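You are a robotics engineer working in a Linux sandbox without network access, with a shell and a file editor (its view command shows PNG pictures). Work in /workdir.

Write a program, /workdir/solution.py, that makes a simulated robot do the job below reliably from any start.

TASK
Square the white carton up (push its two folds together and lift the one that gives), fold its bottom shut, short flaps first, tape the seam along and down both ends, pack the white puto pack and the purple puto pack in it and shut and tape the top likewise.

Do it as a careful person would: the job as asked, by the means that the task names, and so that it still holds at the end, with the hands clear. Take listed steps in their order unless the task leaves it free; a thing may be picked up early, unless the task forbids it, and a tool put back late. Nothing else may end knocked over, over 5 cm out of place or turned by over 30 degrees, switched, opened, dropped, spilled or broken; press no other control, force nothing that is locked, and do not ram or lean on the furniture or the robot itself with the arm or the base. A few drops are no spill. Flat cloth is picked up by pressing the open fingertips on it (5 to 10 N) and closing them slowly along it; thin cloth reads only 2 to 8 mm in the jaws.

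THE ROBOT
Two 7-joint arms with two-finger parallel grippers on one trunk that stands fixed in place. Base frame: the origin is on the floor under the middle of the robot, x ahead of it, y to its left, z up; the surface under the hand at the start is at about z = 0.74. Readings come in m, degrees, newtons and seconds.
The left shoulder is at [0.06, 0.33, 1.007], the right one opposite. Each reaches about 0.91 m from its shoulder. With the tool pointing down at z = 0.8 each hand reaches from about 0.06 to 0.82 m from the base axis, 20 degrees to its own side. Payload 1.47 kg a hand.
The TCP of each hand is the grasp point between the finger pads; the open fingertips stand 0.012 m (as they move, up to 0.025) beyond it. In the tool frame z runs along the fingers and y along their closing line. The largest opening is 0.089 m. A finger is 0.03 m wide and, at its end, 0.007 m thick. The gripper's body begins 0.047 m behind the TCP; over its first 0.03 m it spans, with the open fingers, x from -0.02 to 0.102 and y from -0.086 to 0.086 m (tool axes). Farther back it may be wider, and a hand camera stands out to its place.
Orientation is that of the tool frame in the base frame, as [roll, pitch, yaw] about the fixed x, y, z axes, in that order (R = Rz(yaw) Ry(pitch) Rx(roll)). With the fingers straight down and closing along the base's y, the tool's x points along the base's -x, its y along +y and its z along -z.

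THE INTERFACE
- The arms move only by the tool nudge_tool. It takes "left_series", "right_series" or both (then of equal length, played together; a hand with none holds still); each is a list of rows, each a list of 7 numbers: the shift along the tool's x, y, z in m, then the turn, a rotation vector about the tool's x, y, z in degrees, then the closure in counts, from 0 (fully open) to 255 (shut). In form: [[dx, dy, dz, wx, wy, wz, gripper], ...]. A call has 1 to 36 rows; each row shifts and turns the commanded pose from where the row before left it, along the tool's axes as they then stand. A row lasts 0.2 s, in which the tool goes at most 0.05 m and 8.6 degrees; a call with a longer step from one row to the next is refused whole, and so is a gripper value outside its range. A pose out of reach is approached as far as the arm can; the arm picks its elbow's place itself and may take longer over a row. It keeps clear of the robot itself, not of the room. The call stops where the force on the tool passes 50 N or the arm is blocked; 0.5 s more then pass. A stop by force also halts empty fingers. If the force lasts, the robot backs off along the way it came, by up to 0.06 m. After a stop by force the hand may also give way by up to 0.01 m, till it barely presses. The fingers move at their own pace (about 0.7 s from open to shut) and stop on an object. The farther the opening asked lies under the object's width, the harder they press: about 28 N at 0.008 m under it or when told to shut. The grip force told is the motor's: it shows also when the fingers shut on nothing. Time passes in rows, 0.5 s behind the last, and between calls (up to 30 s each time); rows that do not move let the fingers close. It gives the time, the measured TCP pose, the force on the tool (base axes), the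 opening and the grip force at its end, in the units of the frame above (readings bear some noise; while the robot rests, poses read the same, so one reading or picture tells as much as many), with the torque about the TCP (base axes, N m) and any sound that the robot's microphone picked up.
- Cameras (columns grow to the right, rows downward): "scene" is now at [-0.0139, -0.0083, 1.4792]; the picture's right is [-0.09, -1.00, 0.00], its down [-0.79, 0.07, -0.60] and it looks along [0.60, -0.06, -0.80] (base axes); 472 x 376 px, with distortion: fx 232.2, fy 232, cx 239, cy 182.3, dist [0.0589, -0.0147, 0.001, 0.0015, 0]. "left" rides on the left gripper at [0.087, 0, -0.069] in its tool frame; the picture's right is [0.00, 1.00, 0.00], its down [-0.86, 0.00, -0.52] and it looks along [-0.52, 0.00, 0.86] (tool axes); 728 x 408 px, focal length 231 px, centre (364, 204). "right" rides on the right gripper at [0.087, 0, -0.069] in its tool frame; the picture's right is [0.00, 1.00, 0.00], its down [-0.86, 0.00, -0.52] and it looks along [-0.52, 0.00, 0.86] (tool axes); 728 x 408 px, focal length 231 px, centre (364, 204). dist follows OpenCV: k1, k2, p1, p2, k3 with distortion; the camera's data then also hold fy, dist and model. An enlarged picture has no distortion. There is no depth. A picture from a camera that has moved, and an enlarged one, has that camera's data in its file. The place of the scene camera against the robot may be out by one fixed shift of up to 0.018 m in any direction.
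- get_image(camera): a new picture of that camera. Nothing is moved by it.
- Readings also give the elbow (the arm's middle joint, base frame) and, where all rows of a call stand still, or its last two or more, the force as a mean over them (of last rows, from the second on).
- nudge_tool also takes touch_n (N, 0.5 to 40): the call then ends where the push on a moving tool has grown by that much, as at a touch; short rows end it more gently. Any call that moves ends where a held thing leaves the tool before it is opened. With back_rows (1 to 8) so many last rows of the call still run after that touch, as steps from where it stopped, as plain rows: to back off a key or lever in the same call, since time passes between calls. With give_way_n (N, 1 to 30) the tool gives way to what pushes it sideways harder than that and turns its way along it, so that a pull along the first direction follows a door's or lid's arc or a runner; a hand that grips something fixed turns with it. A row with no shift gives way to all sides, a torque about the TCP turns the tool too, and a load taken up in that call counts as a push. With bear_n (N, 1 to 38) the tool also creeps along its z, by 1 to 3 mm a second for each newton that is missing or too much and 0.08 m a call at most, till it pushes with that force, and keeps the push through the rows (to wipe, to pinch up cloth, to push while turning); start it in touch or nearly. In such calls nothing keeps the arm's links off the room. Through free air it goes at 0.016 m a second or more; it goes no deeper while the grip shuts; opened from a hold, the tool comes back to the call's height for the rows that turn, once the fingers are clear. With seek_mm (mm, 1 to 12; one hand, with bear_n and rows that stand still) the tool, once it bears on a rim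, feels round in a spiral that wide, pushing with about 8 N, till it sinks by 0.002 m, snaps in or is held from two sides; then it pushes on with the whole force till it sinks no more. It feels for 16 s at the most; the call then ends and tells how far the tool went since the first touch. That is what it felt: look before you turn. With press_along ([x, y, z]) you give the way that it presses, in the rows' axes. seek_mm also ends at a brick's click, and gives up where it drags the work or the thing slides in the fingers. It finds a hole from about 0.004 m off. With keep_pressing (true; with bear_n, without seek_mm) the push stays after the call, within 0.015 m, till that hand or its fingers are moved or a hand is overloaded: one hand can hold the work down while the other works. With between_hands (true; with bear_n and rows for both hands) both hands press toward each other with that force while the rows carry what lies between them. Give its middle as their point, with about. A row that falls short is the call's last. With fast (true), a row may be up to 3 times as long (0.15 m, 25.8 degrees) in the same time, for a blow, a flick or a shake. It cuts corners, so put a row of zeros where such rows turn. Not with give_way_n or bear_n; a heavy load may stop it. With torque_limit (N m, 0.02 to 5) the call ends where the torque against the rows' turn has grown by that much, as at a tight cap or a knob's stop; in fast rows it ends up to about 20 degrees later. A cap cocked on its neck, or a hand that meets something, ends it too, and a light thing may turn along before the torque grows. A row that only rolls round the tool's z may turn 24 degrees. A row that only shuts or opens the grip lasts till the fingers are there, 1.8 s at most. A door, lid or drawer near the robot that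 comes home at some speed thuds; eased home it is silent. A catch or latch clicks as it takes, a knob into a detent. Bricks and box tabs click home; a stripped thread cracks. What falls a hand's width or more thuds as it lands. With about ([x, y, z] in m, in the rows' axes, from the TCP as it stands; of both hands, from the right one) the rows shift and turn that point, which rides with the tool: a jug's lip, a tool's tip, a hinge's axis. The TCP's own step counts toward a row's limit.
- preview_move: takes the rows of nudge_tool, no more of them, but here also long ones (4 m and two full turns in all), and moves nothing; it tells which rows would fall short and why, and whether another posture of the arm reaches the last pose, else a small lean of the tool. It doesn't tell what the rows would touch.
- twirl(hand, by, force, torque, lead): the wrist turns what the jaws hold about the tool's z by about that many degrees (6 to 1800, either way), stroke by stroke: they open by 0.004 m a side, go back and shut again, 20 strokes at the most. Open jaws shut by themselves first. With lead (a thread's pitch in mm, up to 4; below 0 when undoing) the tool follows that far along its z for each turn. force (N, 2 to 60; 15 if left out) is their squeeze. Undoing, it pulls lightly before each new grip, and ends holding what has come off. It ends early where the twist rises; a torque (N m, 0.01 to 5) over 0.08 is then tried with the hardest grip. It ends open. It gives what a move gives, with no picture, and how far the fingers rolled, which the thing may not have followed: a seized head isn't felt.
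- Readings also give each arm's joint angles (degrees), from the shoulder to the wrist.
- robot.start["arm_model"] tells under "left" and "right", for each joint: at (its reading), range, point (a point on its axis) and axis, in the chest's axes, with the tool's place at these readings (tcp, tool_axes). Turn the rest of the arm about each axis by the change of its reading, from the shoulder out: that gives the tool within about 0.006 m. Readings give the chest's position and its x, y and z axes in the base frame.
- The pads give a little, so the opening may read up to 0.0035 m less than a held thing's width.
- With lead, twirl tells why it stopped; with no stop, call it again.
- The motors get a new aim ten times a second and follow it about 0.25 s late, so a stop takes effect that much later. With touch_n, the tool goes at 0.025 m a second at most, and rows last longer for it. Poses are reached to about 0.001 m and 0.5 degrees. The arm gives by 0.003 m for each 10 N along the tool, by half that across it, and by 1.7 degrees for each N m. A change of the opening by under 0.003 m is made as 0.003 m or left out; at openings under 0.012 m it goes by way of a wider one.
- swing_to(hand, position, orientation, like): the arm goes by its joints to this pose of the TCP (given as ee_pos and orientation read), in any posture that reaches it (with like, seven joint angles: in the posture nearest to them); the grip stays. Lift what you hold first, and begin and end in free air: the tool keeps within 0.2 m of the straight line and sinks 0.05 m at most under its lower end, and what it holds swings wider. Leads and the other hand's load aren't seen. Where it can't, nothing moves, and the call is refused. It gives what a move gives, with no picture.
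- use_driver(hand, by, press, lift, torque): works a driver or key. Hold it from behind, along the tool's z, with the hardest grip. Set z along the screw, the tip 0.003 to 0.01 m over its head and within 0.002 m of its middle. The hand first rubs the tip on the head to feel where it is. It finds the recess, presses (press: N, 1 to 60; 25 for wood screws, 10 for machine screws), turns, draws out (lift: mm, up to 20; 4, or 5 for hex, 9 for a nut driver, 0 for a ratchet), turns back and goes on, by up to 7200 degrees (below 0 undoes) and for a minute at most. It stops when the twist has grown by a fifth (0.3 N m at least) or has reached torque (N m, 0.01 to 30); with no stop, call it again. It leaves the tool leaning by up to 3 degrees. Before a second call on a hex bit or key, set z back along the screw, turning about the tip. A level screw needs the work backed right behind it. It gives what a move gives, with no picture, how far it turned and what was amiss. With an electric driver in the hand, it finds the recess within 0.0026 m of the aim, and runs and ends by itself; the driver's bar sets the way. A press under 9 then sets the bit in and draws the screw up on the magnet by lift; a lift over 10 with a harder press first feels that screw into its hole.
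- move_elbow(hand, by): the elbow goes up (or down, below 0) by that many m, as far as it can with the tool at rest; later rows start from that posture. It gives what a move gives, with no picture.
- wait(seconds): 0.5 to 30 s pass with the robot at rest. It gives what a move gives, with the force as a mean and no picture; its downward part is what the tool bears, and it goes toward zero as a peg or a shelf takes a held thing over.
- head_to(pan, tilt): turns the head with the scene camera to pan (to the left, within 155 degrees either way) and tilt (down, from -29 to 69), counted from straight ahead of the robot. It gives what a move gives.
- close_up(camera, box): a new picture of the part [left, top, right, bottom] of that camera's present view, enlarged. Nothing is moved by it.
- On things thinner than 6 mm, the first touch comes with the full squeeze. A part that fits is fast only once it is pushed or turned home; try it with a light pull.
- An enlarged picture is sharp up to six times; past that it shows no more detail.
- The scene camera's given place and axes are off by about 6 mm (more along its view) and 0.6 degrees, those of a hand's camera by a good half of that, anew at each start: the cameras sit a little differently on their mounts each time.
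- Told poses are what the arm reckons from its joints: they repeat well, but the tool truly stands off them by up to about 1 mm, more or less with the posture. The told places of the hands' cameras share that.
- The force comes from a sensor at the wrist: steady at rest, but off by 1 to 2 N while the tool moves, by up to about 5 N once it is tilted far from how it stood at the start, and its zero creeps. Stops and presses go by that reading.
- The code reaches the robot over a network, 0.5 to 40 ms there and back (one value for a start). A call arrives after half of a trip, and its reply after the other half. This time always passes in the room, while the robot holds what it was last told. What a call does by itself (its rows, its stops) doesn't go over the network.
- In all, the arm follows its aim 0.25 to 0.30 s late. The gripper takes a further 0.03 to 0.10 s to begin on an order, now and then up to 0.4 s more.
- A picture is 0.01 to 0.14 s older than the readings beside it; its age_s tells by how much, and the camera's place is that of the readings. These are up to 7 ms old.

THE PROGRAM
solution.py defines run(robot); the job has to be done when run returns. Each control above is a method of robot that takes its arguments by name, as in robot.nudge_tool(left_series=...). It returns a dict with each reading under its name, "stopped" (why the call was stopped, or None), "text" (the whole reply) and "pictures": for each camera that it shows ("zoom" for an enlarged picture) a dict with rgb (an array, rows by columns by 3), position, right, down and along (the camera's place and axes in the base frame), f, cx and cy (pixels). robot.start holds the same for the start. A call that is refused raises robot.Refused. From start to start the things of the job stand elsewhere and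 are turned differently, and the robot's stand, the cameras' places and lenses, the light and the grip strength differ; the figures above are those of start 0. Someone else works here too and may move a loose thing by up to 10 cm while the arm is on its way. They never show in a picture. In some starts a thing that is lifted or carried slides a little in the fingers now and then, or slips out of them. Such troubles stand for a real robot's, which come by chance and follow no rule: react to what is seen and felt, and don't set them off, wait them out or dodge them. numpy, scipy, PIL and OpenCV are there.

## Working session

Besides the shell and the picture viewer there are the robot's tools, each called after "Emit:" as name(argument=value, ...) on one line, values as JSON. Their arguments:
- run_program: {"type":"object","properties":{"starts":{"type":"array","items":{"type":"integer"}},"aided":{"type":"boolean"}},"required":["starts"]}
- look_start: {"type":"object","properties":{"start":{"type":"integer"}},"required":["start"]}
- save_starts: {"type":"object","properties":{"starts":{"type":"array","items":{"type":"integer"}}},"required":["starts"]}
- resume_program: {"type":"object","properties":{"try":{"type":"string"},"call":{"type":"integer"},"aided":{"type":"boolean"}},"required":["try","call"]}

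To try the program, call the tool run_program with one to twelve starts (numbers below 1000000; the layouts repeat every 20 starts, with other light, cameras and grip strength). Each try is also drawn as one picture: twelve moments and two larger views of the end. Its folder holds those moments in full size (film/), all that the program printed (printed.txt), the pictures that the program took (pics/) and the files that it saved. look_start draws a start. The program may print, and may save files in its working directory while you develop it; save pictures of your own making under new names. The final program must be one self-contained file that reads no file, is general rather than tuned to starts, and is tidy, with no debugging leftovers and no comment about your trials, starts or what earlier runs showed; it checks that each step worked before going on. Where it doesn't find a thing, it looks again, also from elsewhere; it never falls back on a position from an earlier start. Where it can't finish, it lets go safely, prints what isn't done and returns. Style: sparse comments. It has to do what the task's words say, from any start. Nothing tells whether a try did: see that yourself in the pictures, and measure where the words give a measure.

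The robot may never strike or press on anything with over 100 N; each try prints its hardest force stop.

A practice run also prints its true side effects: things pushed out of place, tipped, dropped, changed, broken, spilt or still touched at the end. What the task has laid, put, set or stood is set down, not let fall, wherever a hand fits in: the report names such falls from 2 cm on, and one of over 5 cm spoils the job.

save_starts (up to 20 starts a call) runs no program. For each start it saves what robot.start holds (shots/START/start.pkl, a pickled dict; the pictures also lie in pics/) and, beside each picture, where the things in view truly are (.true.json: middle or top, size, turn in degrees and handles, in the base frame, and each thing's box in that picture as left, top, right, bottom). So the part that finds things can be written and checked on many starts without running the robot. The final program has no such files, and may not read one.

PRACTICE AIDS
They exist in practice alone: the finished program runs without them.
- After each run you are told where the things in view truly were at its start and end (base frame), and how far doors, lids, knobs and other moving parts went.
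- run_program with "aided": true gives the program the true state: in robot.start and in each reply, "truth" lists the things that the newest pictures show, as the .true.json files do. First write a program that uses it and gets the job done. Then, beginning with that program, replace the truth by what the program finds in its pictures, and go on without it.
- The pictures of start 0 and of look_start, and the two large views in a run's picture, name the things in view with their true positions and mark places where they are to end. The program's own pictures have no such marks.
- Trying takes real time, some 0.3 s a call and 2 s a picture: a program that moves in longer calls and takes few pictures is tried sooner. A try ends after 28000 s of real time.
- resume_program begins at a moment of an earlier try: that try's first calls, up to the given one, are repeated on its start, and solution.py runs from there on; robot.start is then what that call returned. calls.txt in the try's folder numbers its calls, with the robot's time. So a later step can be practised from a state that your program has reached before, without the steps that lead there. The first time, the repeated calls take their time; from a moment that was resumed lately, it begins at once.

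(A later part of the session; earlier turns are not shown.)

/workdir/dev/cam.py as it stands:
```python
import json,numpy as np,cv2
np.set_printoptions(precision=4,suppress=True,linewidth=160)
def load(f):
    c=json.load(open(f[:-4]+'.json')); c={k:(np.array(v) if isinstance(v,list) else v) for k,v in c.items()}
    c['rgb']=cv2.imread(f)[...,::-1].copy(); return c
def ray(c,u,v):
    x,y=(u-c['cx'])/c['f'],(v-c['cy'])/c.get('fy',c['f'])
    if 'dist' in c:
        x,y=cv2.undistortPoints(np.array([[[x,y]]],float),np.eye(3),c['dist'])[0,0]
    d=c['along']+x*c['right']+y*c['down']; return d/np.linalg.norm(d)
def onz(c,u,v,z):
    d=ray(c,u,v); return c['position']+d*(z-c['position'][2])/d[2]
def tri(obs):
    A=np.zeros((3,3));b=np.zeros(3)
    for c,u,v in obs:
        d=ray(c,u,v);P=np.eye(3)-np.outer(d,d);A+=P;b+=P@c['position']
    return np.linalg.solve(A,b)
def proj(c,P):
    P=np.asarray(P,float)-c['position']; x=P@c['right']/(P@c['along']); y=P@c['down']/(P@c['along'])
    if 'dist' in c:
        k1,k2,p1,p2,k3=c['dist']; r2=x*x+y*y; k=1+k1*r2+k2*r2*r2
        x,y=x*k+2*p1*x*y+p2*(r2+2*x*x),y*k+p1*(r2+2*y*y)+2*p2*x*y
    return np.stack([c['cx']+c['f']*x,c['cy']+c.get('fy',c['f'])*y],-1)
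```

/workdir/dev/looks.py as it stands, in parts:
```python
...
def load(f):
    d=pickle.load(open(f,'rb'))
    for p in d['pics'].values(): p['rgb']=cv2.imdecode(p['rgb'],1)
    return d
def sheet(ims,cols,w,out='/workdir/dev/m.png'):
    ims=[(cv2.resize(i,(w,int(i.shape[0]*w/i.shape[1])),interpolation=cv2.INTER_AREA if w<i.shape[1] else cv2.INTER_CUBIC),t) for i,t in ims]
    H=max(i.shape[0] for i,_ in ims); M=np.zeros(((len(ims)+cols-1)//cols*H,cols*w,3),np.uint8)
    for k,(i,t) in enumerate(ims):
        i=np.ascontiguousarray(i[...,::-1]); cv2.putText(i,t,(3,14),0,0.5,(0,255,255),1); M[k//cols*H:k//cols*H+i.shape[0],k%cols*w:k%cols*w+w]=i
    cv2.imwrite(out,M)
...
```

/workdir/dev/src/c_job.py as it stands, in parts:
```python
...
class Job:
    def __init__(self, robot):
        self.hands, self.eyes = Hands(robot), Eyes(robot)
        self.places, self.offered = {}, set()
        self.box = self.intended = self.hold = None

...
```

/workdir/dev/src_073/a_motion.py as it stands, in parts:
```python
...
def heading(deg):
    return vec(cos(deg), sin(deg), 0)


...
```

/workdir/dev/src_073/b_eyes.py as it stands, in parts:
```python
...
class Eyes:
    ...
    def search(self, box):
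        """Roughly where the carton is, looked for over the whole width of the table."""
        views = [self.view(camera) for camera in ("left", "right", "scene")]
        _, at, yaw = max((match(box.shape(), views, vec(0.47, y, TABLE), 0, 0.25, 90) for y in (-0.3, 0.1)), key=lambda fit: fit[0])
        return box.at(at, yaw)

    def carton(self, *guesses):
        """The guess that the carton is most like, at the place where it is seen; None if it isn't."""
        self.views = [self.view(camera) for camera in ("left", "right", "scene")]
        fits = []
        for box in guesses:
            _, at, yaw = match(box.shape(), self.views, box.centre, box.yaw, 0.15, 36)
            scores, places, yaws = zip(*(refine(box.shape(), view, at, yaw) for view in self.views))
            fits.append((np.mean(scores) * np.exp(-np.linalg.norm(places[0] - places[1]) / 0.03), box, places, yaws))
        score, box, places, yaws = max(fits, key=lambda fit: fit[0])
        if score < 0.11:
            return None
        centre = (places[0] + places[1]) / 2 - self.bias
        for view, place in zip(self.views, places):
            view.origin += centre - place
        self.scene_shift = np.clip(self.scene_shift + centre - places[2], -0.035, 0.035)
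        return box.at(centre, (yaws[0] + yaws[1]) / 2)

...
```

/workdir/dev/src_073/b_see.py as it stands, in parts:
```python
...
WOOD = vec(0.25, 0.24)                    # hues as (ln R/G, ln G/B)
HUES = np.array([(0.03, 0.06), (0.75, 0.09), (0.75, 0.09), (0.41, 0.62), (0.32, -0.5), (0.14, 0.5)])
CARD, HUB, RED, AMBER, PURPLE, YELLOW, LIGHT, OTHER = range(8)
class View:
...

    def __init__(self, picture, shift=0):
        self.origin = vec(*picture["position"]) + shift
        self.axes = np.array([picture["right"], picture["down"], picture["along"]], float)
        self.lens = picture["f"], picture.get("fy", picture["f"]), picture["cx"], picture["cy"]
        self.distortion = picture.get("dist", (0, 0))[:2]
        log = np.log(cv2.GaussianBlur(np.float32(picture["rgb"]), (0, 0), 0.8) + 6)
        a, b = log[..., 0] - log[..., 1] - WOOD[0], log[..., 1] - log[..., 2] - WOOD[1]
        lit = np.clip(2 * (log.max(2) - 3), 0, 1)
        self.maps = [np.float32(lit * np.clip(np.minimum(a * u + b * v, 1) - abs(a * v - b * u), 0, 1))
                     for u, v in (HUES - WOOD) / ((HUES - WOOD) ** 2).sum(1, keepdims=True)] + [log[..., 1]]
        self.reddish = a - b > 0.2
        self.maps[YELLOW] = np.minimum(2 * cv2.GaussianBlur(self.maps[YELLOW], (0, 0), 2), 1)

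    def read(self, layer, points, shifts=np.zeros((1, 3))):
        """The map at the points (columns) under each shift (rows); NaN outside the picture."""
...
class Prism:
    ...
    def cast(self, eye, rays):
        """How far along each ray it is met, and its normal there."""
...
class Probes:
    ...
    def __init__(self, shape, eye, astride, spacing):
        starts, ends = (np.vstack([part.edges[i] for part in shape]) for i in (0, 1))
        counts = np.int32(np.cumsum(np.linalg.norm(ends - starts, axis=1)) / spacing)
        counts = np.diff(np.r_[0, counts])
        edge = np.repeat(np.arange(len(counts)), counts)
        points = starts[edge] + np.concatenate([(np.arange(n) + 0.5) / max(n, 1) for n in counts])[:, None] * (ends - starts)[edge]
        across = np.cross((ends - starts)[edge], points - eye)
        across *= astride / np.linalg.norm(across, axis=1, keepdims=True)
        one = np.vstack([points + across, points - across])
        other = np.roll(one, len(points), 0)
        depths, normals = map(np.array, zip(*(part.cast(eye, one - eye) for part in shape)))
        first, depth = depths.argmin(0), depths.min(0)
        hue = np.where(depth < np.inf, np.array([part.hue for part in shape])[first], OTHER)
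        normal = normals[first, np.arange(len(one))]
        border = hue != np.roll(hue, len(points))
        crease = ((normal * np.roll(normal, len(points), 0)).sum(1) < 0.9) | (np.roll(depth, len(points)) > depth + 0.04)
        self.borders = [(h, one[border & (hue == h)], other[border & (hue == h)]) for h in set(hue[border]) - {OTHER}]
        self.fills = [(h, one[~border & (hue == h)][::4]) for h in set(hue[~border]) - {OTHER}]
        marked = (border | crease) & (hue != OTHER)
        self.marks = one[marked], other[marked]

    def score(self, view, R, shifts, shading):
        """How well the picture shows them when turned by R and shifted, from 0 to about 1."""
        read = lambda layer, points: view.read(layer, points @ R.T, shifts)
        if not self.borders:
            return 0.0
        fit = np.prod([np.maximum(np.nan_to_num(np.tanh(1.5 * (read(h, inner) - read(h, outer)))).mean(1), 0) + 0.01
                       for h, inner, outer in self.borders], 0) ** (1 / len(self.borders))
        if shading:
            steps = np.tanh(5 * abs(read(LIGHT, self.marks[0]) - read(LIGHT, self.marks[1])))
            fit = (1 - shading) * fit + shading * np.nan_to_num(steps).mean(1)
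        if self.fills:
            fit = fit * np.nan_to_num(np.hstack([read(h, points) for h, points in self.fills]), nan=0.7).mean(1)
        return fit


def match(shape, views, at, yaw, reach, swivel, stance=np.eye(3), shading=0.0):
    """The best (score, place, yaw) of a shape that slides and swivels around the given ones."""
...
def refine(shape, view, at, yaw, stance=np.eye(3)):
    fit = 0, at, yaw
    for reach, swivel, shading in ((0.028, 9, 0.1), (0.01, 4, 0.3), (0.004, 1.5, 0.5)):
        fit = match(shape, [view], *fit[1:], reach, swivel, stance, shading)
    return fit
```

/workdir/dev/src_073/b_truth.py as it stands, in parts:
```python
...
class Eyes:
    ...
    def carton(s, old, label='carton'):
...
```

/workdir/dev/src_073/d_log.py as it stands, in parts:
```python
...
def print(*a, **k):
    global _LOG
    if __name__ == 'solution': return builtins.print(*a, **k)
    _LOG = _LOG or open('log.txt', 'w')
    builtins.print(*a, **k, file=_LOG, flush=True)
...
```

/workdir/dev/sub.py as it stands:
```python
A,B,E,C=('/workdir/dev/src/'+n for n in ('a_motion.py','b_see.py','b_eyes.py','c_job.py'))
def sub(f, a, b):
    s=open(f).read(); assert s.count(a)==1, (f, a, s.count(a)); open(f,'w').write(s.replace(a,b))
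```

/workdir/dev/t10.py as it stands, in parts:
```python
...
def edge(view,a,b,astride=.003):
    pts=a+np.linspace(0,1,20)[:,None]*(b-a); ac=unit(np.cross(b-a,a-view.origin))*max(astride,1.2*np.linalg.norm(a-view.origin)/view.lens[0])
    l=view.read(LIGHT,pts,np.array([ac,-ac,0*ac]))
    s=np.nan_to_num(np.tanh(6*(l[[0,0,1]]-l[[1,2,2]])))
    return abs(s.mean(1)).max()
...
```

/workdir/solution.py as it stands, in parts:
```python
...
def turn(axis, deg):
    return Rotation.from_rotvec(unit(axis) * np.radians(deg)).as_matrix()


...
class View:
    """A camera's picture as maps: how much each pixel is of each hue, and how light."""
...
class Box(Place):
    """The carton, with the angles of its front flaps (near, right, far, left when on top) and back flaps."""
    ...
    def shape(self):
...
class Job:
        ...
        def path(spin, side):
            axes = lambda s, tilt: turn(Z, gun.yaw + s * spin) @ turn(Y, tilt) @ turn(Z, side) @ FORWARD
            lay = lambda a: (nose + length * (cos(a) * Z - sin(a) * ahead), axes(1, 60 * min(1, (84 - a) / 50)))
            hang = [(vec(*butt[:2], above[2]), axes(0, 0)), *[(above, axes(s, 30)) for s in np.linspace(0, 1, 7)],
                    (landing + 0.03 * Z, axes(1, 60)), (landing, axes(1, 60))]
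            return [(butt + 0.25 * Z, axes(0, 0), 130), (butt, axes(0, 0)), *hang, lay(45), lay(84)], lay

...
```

View /workdir/runs/073_start64/film.png

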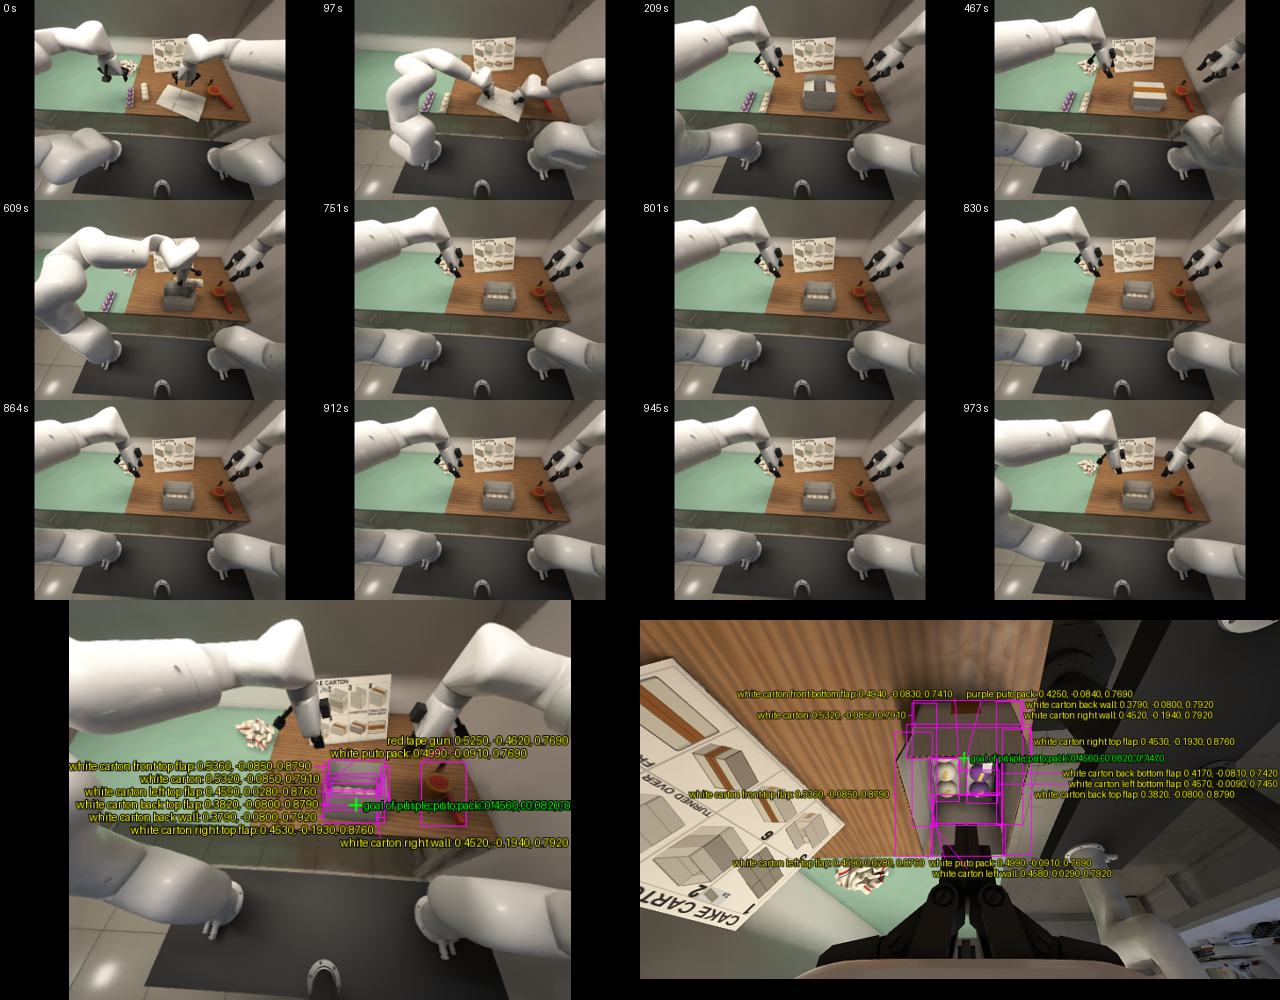

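```bash
cd /workdir && grep "carton [a-z]* \[" /tmp/l64.txt | cut -c1-60 | tr '\n' ';' | sed 's/   V/V/g; s/carton //g'; echo; awk '/ pack:8/{c++} c>=1' /tmp/l64.txt | cut -c1-150 | grep -v "look:\|free_hand\|take_pack\|set_pack" | head -62
```

```text
V9 flat [ .469 -.132] -23.7;V21 flat [ .451 -.119] -.9;V27 lying [ .454 -.024] -.7;V33 inverted [ .45  -.091] .0;V39 inverted [ .45  -.072] 1.3;V45 inverted [ .506 -.081] .3;V48 inverted [ .502 -.081] .5;V54 inverted [ .515 -.079] 1.6;V60 inverted [ .517 -.082] 1.7;V67 inverted [ .449 -.16 ] -.2;V76 inverted [ .449 -.161] -.1;V84 lying [ .446 -.09 ] -.1;V90 upright [ .449 -.089] -.1;V100 upright [ .448 -.093] -1.3;V109 upright [ .446 -.096] -3.2;V120 upright [ .458 -.094] -4.9;V125 upright [ .458 -.094] -4.8;V134 upright [ .452 -.09 ] -4.1;V140 upright [ .449 -.089] -.2;V146 upright [ .454 -.087] -1.3;V152 upright [ .46  -.085] -2.5;V158 upright [ .449 -.089] -.0;V164 upright [ .454 -.087] -1.5;V170 upright [ .46  -.085] -2.8;V176 upright [ .449 -.086] .1;V182 upright [ .454 -.083] -.8;V188 upright [ .46 -.08] -2.8;V194 upright [ .449 -.087] -.1;V200 upright [ .455 -.083] -.5;V206 upright [ .461 -.08 ] -2.4;V212 upright [ .45  -.085] .5;V218 upright [ .455 -.084] -.8;
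562 pack:850 l[.361 .339 .993] F[.2 0 -1.8]   
566 approach:764 l[.47 -.077 1.006] F[.4 -.1 -1.3]   
570 pack:853 l[.472 -.077 .944] F[0 -.1 0 ]  row 16 (left hand): touch 
572 pack:855 l[.469 -.079 1.006] F[0 0 -.1]   
pack the white pack: the white pack caught on its way in
   V100 carton upright [ .448 -.093] -1.3
594 packed:871 SW l[.448 -.064 1.01 ] F[-.5 -.6 0 ]   
   V101 inside False
   V102 thing white pack right [.384 .341] -0 s=.23
   V103 thing white pack right [.381 .341] -1 s=.22
605 pack:850 l[.372 .341 .992] F[-.1 .4 -1.6]   
608 approach:764 l[.468 -.082 1.005] F[-.1 .2 -1.2]   
613 pack:853 l[.469 -.082 .946] F[.4 0 .2]  row 15 (left hand): touch 
614 pack:855 l[.467 -.081 1.005] F[.1 .1 -.3]   
pack the white pack: the white pack caught on its way in
   V109 carton upright [ .446 -.096] -3.2
636 packed:871 SW l[.448 -.066 1.01 ] F[0 .1 -.1]   
   V110 inside False
   V111 thing white pack right [.444 .343] -0 s=.22
   V112 thing white pack right [.444 .343] -0 s=.28
   V113 thing white pack right [.443 .343] -0 s=.25
649 pack:850 l[.432 .343 .993] F[-.1 0 -1.6]   
652 approach:764 l[.467 -.086 1.005] F[.3 .2 -1.2]   
662 pack:853 l[.475 -.087 .805] F[-.9 -.1 2.7]   
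663 pack:858 l[.475 -.087 .804] F[-.6 -.2 1.3]   
664 pack:859 l[.475 -.087 .811] F[0 -.4 1.8]   
665 pack:861 l[.475 -.087 .811] F[-.2 -.5 1.7]   
668 pack:864 l[.468 -.085 1.003] F[-.1 -.4 1.6]   
670 packed:871 l[.448 -.067 1.01 ] F[-.2 -.4 .8]   
   V117 inside True
   V120 carton upright [ .458 -.094] -4.9
   V121 thing purple pack right [.419 .482] 0 s=.51
   V122 thing purple pack right [.42  .481] -0 s=.42
686 pack:850 l[.406 .481 .908] F[-.1 -.2 -.5]  row 5 (left hand): the held thing left the tool 
pack the purple pack: stopped in row 5 (left hand): the held thing left the tool; the commanded pose is now the measured one
   V125 carton upright [ .458 -.094] -4.8
   V126 thing purple pack right [.416 .487] -1 s=.51
   V127 thing purple pack right [.416 .485] -1 s=.42
705 pack:850 l[.404 .486 .992] F[.4 .4 -1.8]   
708 approach:764 l[.439 -.08 1.007] F[.1 .8 -2.1]   
719 pack:853 l[.433 -.08 .817] F[-.1 -.1 2.2]  row 22 (left hand): touch 
720 pack:858 l[.433 -.08 .817] F[-.4 -.2 1.4]   
721 pack:859 l[.433 -.079 .825] F[.9 -.9 .7]   
722 pack:861 l[.433 -.079 .825] F[-.2 -.4 1.8]   
725 pack:864 l[.44 -.08 1.005] F[-.2 -.4 1.9]   
727 packed:871 l[.462 -.064 1.01 ] F[0 -.5 2.1]   
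   V131 inside True
   V134 carton upright [ .452 -.09 ] -4.1
735 approach:764 l[.468 .117 .968] F[0 0 -.5] r[.436 -.294 .97 ] F[-.3 -.1 -.1]   
737 carry:991 l[.464 .071 .808] F[0 -.2 -.2] r[.441 -.252 .806] F[-.4 .1 -.3]   
740 carry:993 l[.463 .049 .808] F[.4 1.2 0 ] r[.443 -.229 .808] F[0 -.7 -.1]  row 10 (right hand): touch 
740 carry:995 l[.463 .049 .808] F[.3 5.2 .5] e[0 3 0] r[.443 -.229 .808] F[-.5 -5.3 -.2] e[-0 -3 0]   
744 carry:998 l[.449 .049 .808] F[-.1 5.1 -2.1] e[-0 4 -1] r[.449 -.229 .81 ] F[-.3 -5.5 -1.5] e[-0 -3 -0]   
746 carry:1000 l[.449 .049 .808] F[0 1.1 -.1] r[.45 -.229 .809] F[-.2 -1.3 -.3]  row 1 (left hand): touch 
747 carry:1001 l[.449 .061 .808] F[0 0 -.1] r[.45 -.241 .809] F[.1 -.1 .3]   
748 carry:1002 l[.449 .102 .948] F[0 -.3 -.3] r[.449 -.282 .949] F[-.1 0 -.1]   
   V140 carton upright [ .449 -.089] -.2
756 approach:764 l[.45 .077 .974] F[-.1 .2 .2] r[.449 -.254 .972] F[-.1 -.1 .2]   
757 fold_short:1031 l[.45 .07 .91] F[.1 -.2 -.5] r[.449 -.248 .91 ] F[.2 .7 .2]   
760 fold_short:1032 l[.457 .043 .912] F[-.4 2.2 .8] r[.451 -.219 .911] F[-.4 -2.6 .8]  (the readings are from  
fold the short top flaps: stopped in row 12 (left hand): the force on the tool passed its limit at 61 N (the readings are from after the stop); the co
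   V146 carton upright [ .454 -.087] -1.3
```

```bash
cd /workdir && for d in runs/073_* runs/066_*; do echo "${d##*/} $(grep -A3 'fold_short:.*' $d/log.txt | grep 'V.* carton' | head -2 | sed 's/.*\[/[/' | tr '\n' ' ') $(grep 'fold_near' $d/log.txt | sed -n '2p;4p;8p;10p' | sed 's/.*F\[/F[/; s/!!.*//; s/\b0\./\./g' | tr '\n' ' ')"; done; cat dev/ov.py | head -30
```

```text
073_start64 [ 0.45  -0.072] 1.3  F[.5 .4 2.2]   F[-2.9 -3.8 14.9] e[-0 1 10]   F[-.6 -.5 2.4]  F[-1.8 0 6 ] e[-0 1 5]  
073_start65 [ 0.409 -0.096] -0.0 [ 0.409 -0.087] 1.1  F[1 .1 3 ]   F[-1.2 -.9 6.2] e[-0 0 4]   F[-.3 .2 2.9]   F[-.9 -.3 6.2] e[0 0 4]   
073_start66 [ 0.478 -0.086] -1.4 [ 0.477 -0.084] 0.3  F[-.5 -.2 3 ]   F[-1.8 .1 5.7] e[-1 1 4]   F[-.2 -.1 2.9]   F[-2.5 -1.1 3.9]   
073_start67 [ 0.479 -0.092] -3.4 [ 0.484 -0.088] -0.5  F[-.6 -.8 3.1]   F[-1.1 1.1 6.6] e[-0 1 5]   F[.1 .3 2.6]   F[-1.3 -1.7 5.7] e[-0 0 4]   
073_start68 [ 0.48  -0.094] 0.1 [ 0.485 -0.089] -0.6  F[.1 -.3 3.1]   F[-1.6 -.5 5.5] e[-0 1 4]   F[.1 -.6 2.4]   F[-1.3 -2 6.2] e[-0 0 4]   
073_start69 [ 0.481 -0.07 ] -0.4 [ 0.479 -0.09 ] 0.0  F[-.5 .9 2.8]   F[-1.5 1 4.7] e[0 1 4]   F[.4 -1.1 2.6]   F[-1 -1.4 6.5] e[1 1 4]   
073_start70  
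073_start71 [ 0.409 -0.075] 0.0 [ 0.406 -0.085] 1.9  F[0 .9 1.9]   F[-1.3 -.6 6.9] e[-0 1 4]   F[.3 -.2 2.6]   F[-.7 -2.6 7 ] e[0 1 4]   
073_start72 [ 0.409 -0.099] -0.5 [ 0.406 -0.087] 0.5  F[.6 -.5 2.4]   F[-1.6 .1 5.5] e[-1 1 4]   F[-.7 .3 2.7]   F[-1.2 -.2 6 ] e[0 1 4]   
073_start73 [ 0.408 -0.087] -0.1 [ 0.411 -0.088] 0.0  F[.7 .1 1.8]   F[-1 -.8 7 ] e[0 1 4]   F[-.2 -.1 2.7]   F[-1.7 -1 5.7] e[0 1 3]   
073_start74 [ 0.41 -0.08] -0.6 [ 0.412 -0.088] -0.9  F[.1 0 2.8]   F[-1 -1.5 6.6] e[0 1 4]   F[0 -1 2.4]   F[-.7 -.9 6.7] e[-0 0 4]   
073_start75 [ 0.479 -0.084] -0.4 [ 0.479 -0.087] 0.2  F[-.2 .2 2.9]   F[-1.8 .2 4.7] e[-0 1 4]   F[.9 .3 2.2]   F[-1.8 -.6 5.3] e[0 0 4]   
066_start45 [ 0.409 -0.099] -0.6 [ 0.407 -0.085] 0.6  F[-.1 .6 2 ]   F[-1.3 .2 6.3] e[-0 1 4]   F[-.1 -.3 2.9]   F[-1.2 -.4 4.6] e[-0 1 3]   
066_start47 [ 0.483 -0.09 ] -2.6 [ 0.477 -0.088] 0.9  F[-.2 -.2 3.1]   F[-.7 1.6 6.7] e[0 2 6]   F[-.7 0 2.3]   F[-1.7 -1.4 5.6] e[0 0 3]   
066_start49 [ 0.48 -0.09] -0.2 [ 0.48  -0.084] -0.1  F[-.6 .1 3 ]   F[-1.2 -.5 6.9] e[-0 1 4]   F[-1 0 3]   F[-1.6 -.3 5.5] e[1 1 4]   
066_start51 [ 0.409 -0.094] -0.4 [ 0.412 -0.088] 0.1  F[.5 -.2 3.1]   F[-1.7 -.3 5.5] e[-1 0 5]   F[.1 -1.2 2.6]   F[-1 -.5 5.7] e[0 1 3]   
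066_start52 [ 0.41  -0.076] 0.0 [ 0.407 -0.086] 1.6  F[-.1 .4 3 ]   F[-1.4 -.6 6.2] e[-0 1 4]   F[.1 -.1 2.7]   F[-1.3 -2.1 6.2] e[0 0 4]   
066_start53 [ 0.408 -0.089] -0.5 [ 0.409 -0.088] -1.2  F[.7 .1 2.6]   F[-1.6 .7 6.3] e[-1 1 4]   F[-.3 .2 2.5]   F[-1.5 -.4 6.2] e[0 0 3]   
066_start54 [ 0.41  -0.094] -0.8 [ 0.408 -0.086] -0.1  F[.2 -.3 2.2]   F[-1.3 .7 5.4] e[-1 1 5]   F[.5 .9 2.8]   F[-1 -.7 5.7] e[-1 0 4]   
066_start55 [ 0.481 -0.092] 0.2 [ 0.483 -0.088] -0.3  F[-.9 1.3 2.7]   F[-1.4 -1.3 6.3] e[-0 1 4]   F[-.1 .2 2.7]   F[-.9 -.8 6 ] e[1 1 4]   
066_start56 [ 0.479 -0.083] -0.1 [ 0.48  -0.084] 1.1  F[-.3 0 2.7]   F[-1.3 -1 5.7] e[0 1 4]   F[-.1 .4 1.9]   F[-1.2 -1.8 5.2] e[0 -0 3]   
066_start57 [ 0.48  -0.093] -0.3 [ 0.482 -0.088] -0.6  F[-.2 -1 2.7]   F[-1.7 .3 5.6] e[-1 1 4]   F[0 -.4 2.2]   F[-.8 -1.4 5.3] e[1 1 3]   
066_start58 [ 0.442 -0.079] -0.1 [ 0.442 -0.084] 1.1  F[-.6 .4 3.2]   F[-1.7 .5 5.2] e[-0 1 4]   F[-.5 -.1 2.8]   F[-1 -1.5 6.6] e[1 1 4]   
066_start63 [ 0.409 -0.09 ] -0.3 [ 0.412 -0.087] -0.7  F[0 .3 2.6]   F[-1.5 .6 6.2] e[-0 1 4]   F[-.4 .7 2.5]   F[-1 -.4 6.6] e[-0 1 4]   
import sys; sys.path.insert(0,'/workdir/dev')
from cam import *
from lib1 import V,Rz,X,Y,Z
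c=load('runs/022_start6/pics/094_zoom.png'); k=3
im=cv2.resize(c['rgb'][...,::-1],None,fx=k,fy=k,interpolation=cv2.INTER_CUBIC)
C=V(0.5005,-0.0495,0.865); u=Rz(-1.5)@Y; v=np.cross(u,Z)
def poly(P,col): cv2.polylines(im,[((proj(c,P)+0.5)*k*16).astype(np.int32)],True,col,1,cv2.LINE_AA,4)
for s in (1,-1):
    H=C+s*u*0.1115+0.047*Z; e=np.cos(np.radians(65.5))*Z-np.sin(np.radians(65.5))*s*u
    poly([H+0.072*v,H-0.072*v,H-0.072*v+0.076*e,H+0.072*v+0.076*e],(0,0,255))
    H=C+s*v*0.0765+0.05*Z
    poly([H+0.107*u,H-0.107*u,H-0.107*u+0.076*Z,H+0.107*u+0.076*Z],(0,255,0))
cv2.imwrite('dev/m.png',im[330:1100,350:1250])
```

```bash
cd /workdir && cat > dev/bo.py <<'E'
import sys,glob,cv2,numpy as np
sys.path.insert(0,'/workdir/dev'); sys.path.insert(0,'/workdir')
from looks import load,sheet
import solution as S
def overlay(run,n,box,k=3,half=110):
    L=load(f'/workdir/runs/{run}/view{n:03d}.pkl'); p=L['pics'][L['camera']]; v=S.View(p)
    im=cv2.resize(p['rgb'],None,fx=k,fy=k,interpolation=cv2.INTER_CUBIC)
    def pr(P):
        c=(P-v.origin)@v.axes.T; return (c[:,:2]/c[:,2:]*v.lens[:2]+v.lens[2:]+.5)*k
    R=S.turn(S.Z,box.yaw)
    for part in box.shape():
        a,b=(pr(e@R.T+box.centre) for e in part.edges)
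        for i in range(4): cv2.line(im,tuple(np.int32(a[i]*16)),tuple(np.int32(b[i]*16)),(255,0,0),1,cv2.LINE_AA,4)
    c=np.int32(pr(box.centre[None]+box.height*S.Z)[0]); h=half*k
    return im[max(0,c[1]-h):c[1]+h,max(0,c[0]-h):c[0]+h],f'{run} {n}'
if __name__=='__main__':
    run=sys.argv[1]; b=S.Box(np.array(eval(sys.argv[2])),float(sys.argv[3]),sys.argv[4],eval(sys.argv[5]))
    sheet([overlay(run,int(n),b) for n in sys.argv[6:]],2,660)
E
python3 dev/bo.py 073_start64 "(.45,-.072)" 1.3 inverted "(0,65,0,65)" 37 38
```

```text
(no output)
```

View /workdir/dev/m.png

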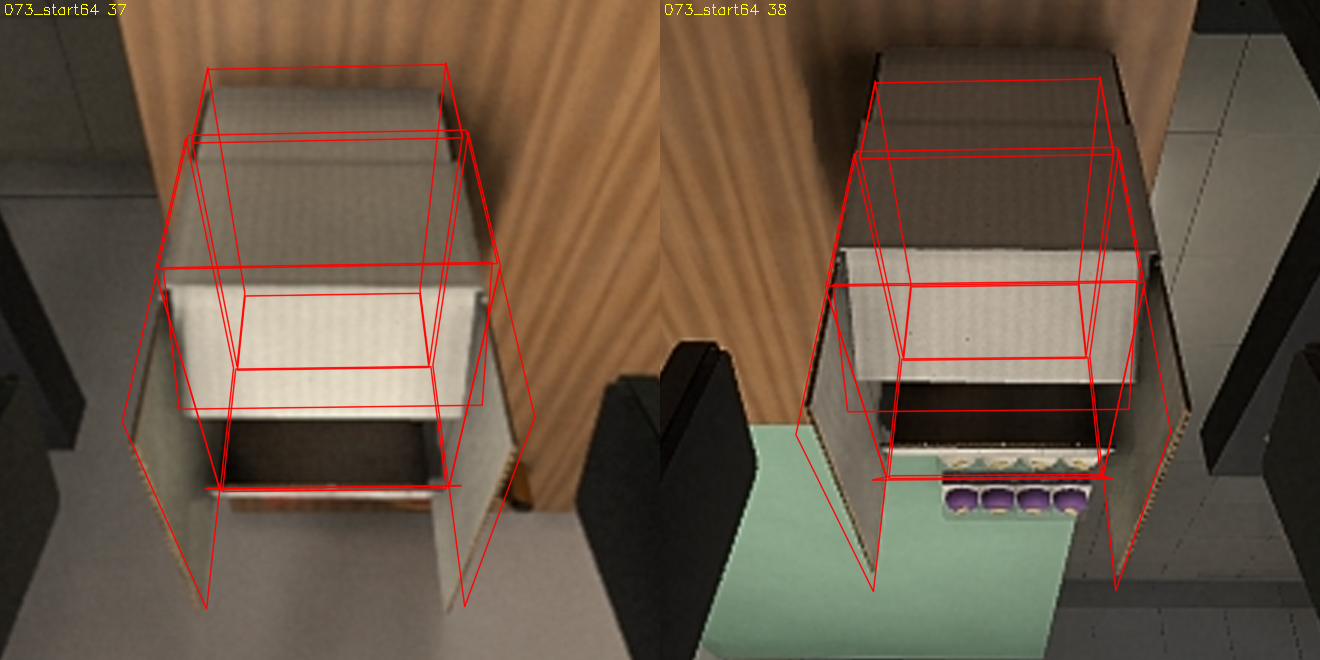

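```bash
cd /workdir
cat > dev/vidx.py <<'E'
import sys,glob,pickle,re,collections
I={}
for f in sorted(glob.glob('/workdir/runs/*/view*.pkl')):
    d=pickle.load(open(f,'rb')); I[f]=dict(by=d['by'],where=d['where'].split(':')[0],camera=d['camera'],truth=bool(d['truth']))
pickle.dump(I,open('/workdir/dev/vidx.pkl','wb'))
c=collections.Counter((f.split('/')[-2][:3],i['truth']) for f,i in I.items()); print(c)
print(collections.Counter((i['by'],i['truth']) for i in I.values()))
f=[f for f,i in I.items() if i['truth'] and i['by']=='<listcomp>'][60]; d=pickle.load(open(f,'rb')); print(f,d['where'],d['fresh']); print(d['truth']['white carton left bottom flap']); print(d['truth']['white puto pack'])
E
python3 dev/vidx.py; nproc; free -g | head -2
```

```text
Counter({('066', False): 1694, ('073', False): 1678, ('065', False): 839, ('069', True): 701, ('071', True): 671, ('070', True): 665, ('064', True): 655, ('072', True): 459, ('061', True): 453})
Counter({('carton', False): 1683, ('moved', False): 1551, ('carton', True): 1440, ('thing', True): 938, ('moved', True): 840, ('thing', False): 634, ('held_gun', True): 218, ('held_gun', False): 193, ('search', True): 150, ('search', False): 90, ('inside', False): 60, ('inside', True): 18})
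2
               total        used        free      shared  buff/cache   available
Mem:               3           0           0           0           3           3Traceback (most recent call last):
  File "/workdir/dev/vidx.py", line 8, in <module>
    f=[f for f,i in I.items() if i['truth'] and i['by']=='<listcomp>'][60]; d=pickle.load(open(f,'rb')); print(f,d['where'],d['fresh']); print(d['truth']['white carton left bottom flap']); print(d['truth']['white puto pack'])
      ~~~~~~~~~~~~~~~~~~~~~~~~~~~~~~~~~~~~~~~~~~~~~~~~~~~~~~~~~~~~~~~~^^^^
IndexError: list index out of range
```

```bash
cd /workdir && python3 - <<'E'
import pickle
d=pickle.load(open('runs/064_start25/view040.pkl','rb')); print(d['by'],d['where'],d['camera']); print(d['truth']['white carton left bottom flap']); print(d['truth']['white puto pack'])
E
grep -h "V.* carton" runs/064_start25/log.txt runs/064_start27/log.txt | cut -c4-70 | tr '\n' ';' | sed 's/carton //g; s/\b0\./\./g; s/  */ /g'
```

```text
carton look:712 scene
{'name': 'white carton left bottom flap', 'centre': [0.41, -0.014, 0.926], 'handles': [[0.434, -0.041, 0.938]], 'moves': 'turns', 'axis': [1.0, -0.02, 0.0], 'pivot': [0.411, 0.022, 0.912], 'now': 67.7, 'shut_open': [90.0, 0.0]}
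{'name': 'white puto pack', 'centre': [0.383, 0.34, 0.762], 'size': [0.196, 0.056, 0.045], 'yaw': -180.0, 'tilt': 0, 'foot_top_z': [0.74, 0.785]}
V10 flat [ .345 -.252] -10.0 err[-3. -4.] -.3;V22 flat [ .408 -.122] -.4 err[-3. -3.] -.1;V28 lying [ .411 -.026] -.7 err[-3. -5.] -.2;V34 inverted [ .408 -.09 ] .1 err[-3. -3.] .1;V40 inverted [ .41 -.094] -.4 err[-1. -4.] -.4;V46 inverted [ .41 -.093] -.5 err[-2. -3.] -.5;V52 inverted [ .411 -.094] -.0 err[-1. -3.] -.0;V59 inverted [ .41 -.163] .3 err[-1. -3.] -.2;V68 inverted [ .41 -.162] .5 err[-2. -2.] -.3;V75 lying [ .412 -.096] -.3 err[-1. -5.] -.3;V81 upright [ .409 -.088] .0 err[-2. 2.] -.2;V90 upright [ .417 -.088] -.7 err[-1. -1.] .1;V95 upright [ .417 -.088] -.9 err[-2. -1.] -.1;V105 upright [ .409 -.085] 1.3 err[-2. .] .0;V111 upright [ .409 -.087] 1.0 err[-2. -2.] -.3;V117 upright [ .408 -.086] .8 err[-3. -1.] -.5;V123 upright [ .409 -.086] 1.0 err[-2. -.] -.3;V130 upright [ .41 -.161] .1 err[-2. -1.] -.2;V139 upright [ .411 -.16 ] .4 err[-2. 1.] -.2;V10 flat [ .519 -.119] -13.2 err[-. 1.] -.0;V21 flat [ .52 -.119] -13.1 err[. 1.] .0;V29 flat [ .484 -.12 ] -1.5 err[-. 1.] .3;V35 lying [ .489 -.015] -1.2 err[. 1.] .4;V41 inverted [ .479 -.09 ] -3.1 err[-2. -.] -3.1;V47 inverted [ .481 -.088] -2.1 err[-. 2.] -1.1;V53 inverted [ .482 -.096] -1.0 err[. 2.] .5;V59 inverted [ .484 -.098] -1.4 err[. 3.] .7;V66 inverted [ .5 -.16] .0 err[1. 1.] .3;V75 inverted [ .5 -.161] .4 err[1. 1.] .2;V82 lying [ .483 -.088] -.1 err[1. 2.] .2;V88 upright [ .48 -.091] .2 err[-1. -1.] .4;V97 upright [ .488 -.089] -.8 err[-1. -.] .2;V106 upright [ .482 -.086] .4 err[-1. 1.] .1;V112 upright [ .481 -.087] .3 err[-1. -.] .1;V118 upright [ .48 -.087] .4 err[-3. -.] .1;V124 upright [ .481 -.086] .3 err[-2. 1.] .0;V131 upright [ .499 -.161] -.0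 err[-2. -1.] .2;V140 upright [ .5 -.161] .3 err[-2. -.] .3;
```

```bash
cd /workdir && cat > dev/bench.py <<'E'
# shared data for vision benchmarks: carton looks and thing looks of stored runs
import sys,glob,pickle,re,cv2,numpy as np,importlib.util
sys.path.insert(0,'/workdir/dev')
from looks import load,sheet
def module():
    src=''.join(open(f'/workdir/dev/src/{n}.py').read() for n in ('a_motion','b_see','b_eyes','c_job'))
    import types; m=types.ModuleType('S'); exec(compile(src,'S','exec'),m.__dict__); return m
RUNS=[d for p in ('061','064','065','066','069','070','071','072','073','07[4-9]','08') for d in sorted(glob.glob(f'/workdir/runs/{p}*_start*')) if glob.glob(d+'/view001.pkl')]
def pic(d,n):
    L=load(f'{d}/view{n:03d}.pkl'); return L['pics'][L['camera']],L
def looks(d):
    """(n, stance, centre, yaw, flaps, back, after what)"""
    out,flaps,back,last,stance=[],(0,0,0,0),0,'',None
    for l in open(d+'/log.txt'):
        m=re.match(r'\d+ (\w+):',l)
        if m and m[1] in ('fold_short','fold_near','fold_far','roll_down_and_cut','carry','square','pack','slide_flat'):
            last=m[1]; flaps={'fold_short':(0,65,0,65),'fold_near':(47,87,0,87),'fold_far':(47,87,47,87),'roll_down_and_cut':(90,)*4}.get(last,flaps)
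        m=re.match(r'\s+V(\d+) carton (\w+) \[\s*(\S+)\s+(\S+?)\s*\] (\S+)',l)
        if m:
            if stance not in (None,m[2]): back,flaps=max(back,flaps[0]),(0,0,0,0)
            stance=m[2]; out.append((int(m[1]),stance,np.array([float(m[3]),float(m[4]),.74]),float(m[5]),flaps,back,last))
    return out
def truth(L,stance):
    T=L['truth']
    if not T: return None
    P=lambda n: np.array(T['white carton '+n]['centre'])
    try:
        if stance=='flat':
            a,b=P('left wall'),P('back wall'); u=(b-a)*[1,1,0]; u/=np.linalg.norm(u); return (a+.111*u)[:2],np.degrees(np.arctan2(u[1],u[0]))+90
        a,b=P('left wall'),P('right wall'); e=a-b
        return ((a+b)/2)[:2],(np.degrees(np.arctan2(e[1],e[0]))-90+90)%180-90
    except KeyError: return None
def casts(d,S):
    """each camera's hue on the flat carton, less the nominal one"""
    m=re.search(r'V3 search flat \[\s*(\S+)\s+(\S+?)\s*\] (\S+)',open(d+'/log.txt').read())
    if not m: return None
    c,yaw=np.array([float(m[1]),float(m[2]),.745]),float(m[3]); out={}
    pts=np.array([c+u*S.heading(yaw)+v*S.heading(yaw+90) for u in np.linspace(-.08,.08,9) for v in np.linspace(-.14,.14,15)])
    for n in (1,2,3):
        p,L=pic(d,n); v=S.View(p); l=np.log(cv2.GaussianBlur(np.float32(p['rgb']),(0,0),.8)+6)
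        v.maps=[l[...,0]-l[...,1],l[...,1]-l[...,2],l[...,1]]; a,b,g=(v.read(i,pts)[0] for i in range(3)); ok=g>np.nanmax(g)-.4
        out[L['camera']]=np.array([np.median(a[ok]),np.median(b[ok])])-S.HUES[0]
    return out
if __name__=='__main__':
    S=module(); np.set_printoptions(precision=2,suppress=True); C={d:casts(d,S) for d in RUNS}; pickle.dump(C,open('/workdir/dev/casts.pkl','wb'))
    for cam in ('left','right','scene'):
        A=np.array([c[cam] for c in C.values() if c]); print(cam,len(A),'mean',A.mean(0),'sd',A.std(0),'min',A.min(0),'max',A.max(0))
    for d in RUNS:
        if d[-11:] in ('073_start64','073_start70','073_start68','066_start51'): print(d[-11:],C[d])
E
python3 dev/bench.py
```

```text
left 51 mean [-0.   -0.01] sd [0.03 0.03] min [-0.06 -0.07] max [0.05 0.09]
right 51 mean [-0.01 -0.01] sd [0.03 0.03] min [-0.07 -0.07] max [0.04 0.06]
scene 51 mean [-0.   -0.01] sd [0.02 0.03] min [-0.05 -0.08] max [0.07 0.04]
066_start51 {'left': array([-0.02,  0.01]), 'right': array([-0.05, -0.01]), 'scene': array([0.01, 0.04])}
073_start64 {'left': array([0.02, 0.04]), 'right': array([0.03, 0.04]), 'scene': array([-0.02,  0.02])}
073_start68 {'left': array([0.05, 0.05]), 'right': array([0.02, 0.04]), 'scene': array([0.02, 0.02])}
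073_start70 {'left': array([0.05, 0.09]), 'right': array([0.01, 0.04]), 'scene': array([0.03, 0.04])}
```

```bash
cd /workdir/dev && cp -r src src_073b && python3 - <<'E'
from sub import *
sub(B,"def __init__(self, picture, shift=0):","def __init__(self, picture, shift=0, cast=(0, 0)):")
sub(B,"a, b = log[..., 0] - log[..., 1] - WOOD[0], log[..., 1] - log[..., 2] - WOOD[1]","a, b = (log[..., i] - log[..., i + 1] - np.float32(WOOD[i] + cast[i]) for i in (0, 1))")
E
cat > bc.py <<'E'
# bc.py TAG [nocast]: carton benchmark
from bench import *
import time,multiprocessing as mp
cv2.setNumThreads(1)
S=module(); C=pickle.load(open('/workdir/dev/casts.pkl','rb')); tag=sys.argv[1]; opts=sys.argv[2:]
def one(d):
    out=[]; rng=np.random.default_rng(1)
    if not C[d]: return out
    for n,stance,c,yaw,flaps,back,last in looks(d)[:(9 if d.split('/')[-1][:3] in ('069','070','071','072') else 20)]:
        if 'quick' in opts and not (stance=='inverted' and last!='roll_down_and_cut' or last=='fold_short'): continue
        P=[pic(d,k) for k in (n-2,n-1,n)]
        eyes=S.Eyes(None); it=iter(P)
        def view(cam):
            p,L=next(it); return S.View(p,L['shift']*(cam=='scene'),(0,0) if 'nocast' in opts else C[d][cam])
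        eyes.view=view; o=[np.array(p['position']) for p,_ in P]; t=time.time()
        b=eyes.carton(S.Box(c+np.r_[rng.uniform(-.01,.01,2),0],yaw,stance,flaps,back))
        if b is None: out.append((d[14:],n,stance,last,None)); continue
        per=[(b.centre-(v.origin-oo))[:2] for v,oo in zip(eyes.views,o)]
        out.append((d[14:],n,stance,last,b.centre[:2],b.yaw,per,truth(P[2][1],stance),c[:2],yaw,time.time()-t))
    return out
if __name__=='__main__':
    with mp.Pool(2) as p: R=sum(p.map(one,RUNS,1),[])
    pickle.dump(R,open(f'/tmp/bc_{tag}.pkl','wb'))
E
cat > bcs.py <<'E'
import sys,pickle,numpy as np,collections
np.set_printoptions(precision=1,suppress=True,linewidth=200)
for tag in sys.argv[1:]:
    R=pickle.load(open(f'/tmp/bc_{tag}.pkl','rb')); miss=[r[:2] for r in R if r[4] is None]; R=[r for r in R if r[4] is not None]
    G=collections.defaultdict(list); E=[]; D=[]
    for r in R: G[r[0]].append(r)
    for k,rs in G.items():
        d=np.array([r[6][0]-r[6][1] for r in rs])*1000; d-=np.median(d,0); D+=[(np.linalg.norm(x),k[:3]+'.'+k[9:],r[1],r[3]) for x,r in zip(d,rs)]
        ts=[r for r in rs if r[7]]
        if ts:
            e=np.array([r[4]-r[7][0] for r in ts])*1000; e-=np.median(e,0); E+=[(np.linalg.norm(x),abs((r[5]-r[7][1]+90)%180-90),k[:3]+'.'+k[9:],r[1],r[3]) for x,r in zip(e,ts)]
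    q=[50,90,97,99,100]
    print(tag,len(R),'miss',miss,'time %.1f'%np.mean([r[-1] for r in R]),'\n L-R',np.percentile([x[0] for x in D],q),'err',np.percentile([x[0] for x in E],q),'yaw',np.percentile([x[1] for x in E],q))
    print(' ',[f'{a:.0f} {b}#{c} {e[:7]}' for a,b,c,e in sorted(D)[::-1][:7]]); print(' ',[f'{a:.0f}/{y:.1f} {b}#{c} {e[:7]}' for a,y,b,c,e in sorted(E,key=lambda x:-x[0]-2*x[1])[:6]])
E
export OMP_NUM_THREADS=1; time python3 bc.py base nocast quick && python3 bcs.py base
```

```text
base 334 miss [('065_start43', 40), ('073_start64', 146)] time 1.7 
 L-R [ 1.5  5.2  8.6 13.  26. ] err [ 0.7  1.9  4.8  7.9 33.9] yaw [0.2 0.6 2.1 3.  3.5]
  ['26 064.20#75 carry', '16 061.20#40 fold_sh', '15 073.69#46 fold_sh', '13 061.27#36 carry', '12 073.69#40 carry', '12 065.43#116 fold_sh', '12 071.26#33 carry']
  ['34/1.8 064.20#75 carry', '5/3.5 071.26#33 carry', '5/3.2 061.27#36 carry', '9/0.5 061.20#40 fold_sh', '5/2.6 069.11#34 carry', '5/2.5 072.11#34 carry']
real	5m5.258s
user	7m25.418s
sys	0m8.827s
```

```bash
cd /workdir/dev && export OMP_NUM_THREADS=1; python3 bc.py wb quick && python3 bcs.py wb; python3 - <<'E'
import pickle,numpy as np
np.set_printoptions(precision=3,suppress=True)
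for t in ('base','wb'):
    for r in pickle.load(open(f'/tmp/bc_{t}.pkl','rb')):
        if (r[0],r[1]) in (('073_start64',39),('073_start64',33),('073_start69',46),('073_start71',40),('066_start52',40)) and r[4] is not None: print(t,r[0],r[1],r[4],round(r[5],1),r[6])
E
```

```text
wb 336 miss [] time 1.7 
 L-R [ 1.6  4.6  8.4 14.5 33.3] err [ 0.6  1.9  4.  12.4 34.5] yaw [0.3 0.6 1.4 2.4 2.6]
  ['33 073.74#40 fold_sh', '31 061.20#40 fold_sh', '28 064.20#75 carry', '15 073.69#46 fold_sh', '14 073.69#40 carry', '10 073.67#40 fold_sh', '10 065.42#105 fold_sh']
  ['34/1.5 064.20#75 carry', '17/0.7 061.20#40 fold_sh', '5/2.6 072.11#34 carry', '5/2.5 069.11#34 carry', '4/2.4 061.27#36 carry', '3/2.1 071.26#33 carry']
base 066_start52 40 [ 0.412 -0.073] 0.2 [array([ 0.412, -0.081]), array([ 0.412, -0.065]), array([ 0.404, -0.072])]
base 073_start64 33 [ 0.451 -0.09 ] 0.7 [array([ 0.452, -0.095]), array([ 0.45 , -0.086]), array([ 0.46 , -0.086])]
base 073_start64 39 [ 0.447 -0.095] 0.7 [array([ 0.45 , -0.091]), array([ 0.444, -0.098]), array([ 0.458, -0.083])]
base 073_start69 46 [ 0.479 -0.065] -0.6 [array([ 0.476, -0.074]), array([ 0.481, -0.057]), array([ 0.478, -0.067])]
base 073_start71 40 [ 0.409 -0.074] -0.1 [array([ 0.409, -0.073]), array([ 0.41 , -0.074]), array([ 0.437, -0.077])]
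wb 066_start52 40 [ 0.412 -0.073] -0.1 [array([ 0.412, -0.08 ]), array([ 0.412, -0.067]), array([ 0.404, -0.072])]
wb 073_start64 33 [ 0.449 -0.09 ] -0.1 [array([ 0.449, -0.094]), array([ 0.449, -0.086]), array([ 0.46 , -0.086])]
wb 073_start64 39 [ 0.445 -0.093] -0.1 [array([ 0.447, -0.091]), array([ 0.444, -0.095]), array([ 0.458, -0.084])]
wb 073_start69 46 [ 0.478 -0.065] -0.4 [array([ 0.476, -0.074]), array([ 0.481, -0.057]), array([ 0.479, -0.067])]
wb 073_start71 40 [ 0.41  -0.071] 0.1 [array([ 0.409, -0.073]), array([ 0.41, -0.07]), array([ 0.437, -0.077])]
```

```bash
cd /workdir/dev && python3 - <<'E'
from sub import *
sub(B,"""        marked = (border | crease) & (hue != OTHER)
        self.marks = one[marked], other[marked]
""","""        marked = ((border | crease) & (hue != OTHER)).reshape(2, -1).any(0)
        self.marks = (points + across)[marked], (points - across)[marked]
        self.runs = np.flatnonzero(np.diff(edge[marked], prepend=-1))
""")
sub(B,"""        if shading:
            steps = np.tanh(5 * abs(read(LIGHT, self.marks[0]) - read(LIGHT, self.marks[1])))
            fit = (1 - shading) * fit + shading * np.nan_to_num(steps).mean(1)
        if self.fills:
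            fit = fit * np.nan_to_num(np.hstack([read(h, points) for h, points in self.fills]), nan=0.7).mean(1)
        return fit
""","""        if shading:
            steps = np.nan_to_num(np.tanh(5 * (read(LIGHT, self.marks[0]) - read(LIGHT, self.marks[1]))))
            fit = (1 - shading) * fit + shading * abs(np.add.reduceat(steps, self.runs, 1)).sum(1) / steps.shape[1]
        if self.fills and shading < 0.6:
            fit = fit * np.nan_to_num(np.hstack([read(h, points) for h, points in self.fills]), nan=0.7).mean(1)
        return fit
""")
sub(E,"""            scores, places, yaws = zip(*(refine(box.shape(), view, at, yaw) for view in self.views))
""","""            _, at, yaw = match(box.shape(), self.views, at, yaw, 0.024, 6, shading=0.7)
            places, yaws = [], []
            for view in self.views:
                fit = match(box.shape(), [view], at, yaw, 0.009, 2.5, shading=0.8)
                fit = match(box.shape(), [view], *fit[1:], 0.004, 1.2, shading=0.8)
                places.append(fit[1]); yaws.append(fit[2])
            scores = [match(box.shape(), [view], place, way, 0.002, 1, shading=0.5)[0] for view, place, way in zip(self.views, places, yaws)]
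""")
E
sed -i "s/if 'quick' in opts and not .*/if 'quick' in opts and not (stance=='inverted' and last!='roll_down_and_cut' or last=='fold_short'): continue/" bc.py
export OMP_NUM_THREADS=1; python3 bc.py e1 quick && python3 bcs.py e1
```

```text
e1 336 miss [] time 2.4 
 L-R [ 2.9  8.3 11.6 13.1 14.4] err [ 1.   2.1  3.1  5.5 31.5] yaw [0.3 0.5 0.6 0.8 1.2]
  ['14 073.64#45 fold_ne', '14 065.42#105 fold_sh', '14 064.34#59 carry', '13 064.34#52 fold_fa', '13 066.55#52 fold_fa', '13 065.44#51 fold_fa', '12 065.46#109 fold_sh']
  ['31/1.2 064.20#75 carry', '7/0.1 069.11#34 carry', '4/0.3 069.11#40 fold_sh', '3/0.8 069.9#34 carry', '3/0.2 064.27#59 fold_fa', '3/0.3 072.11#52 fold_fa']
```

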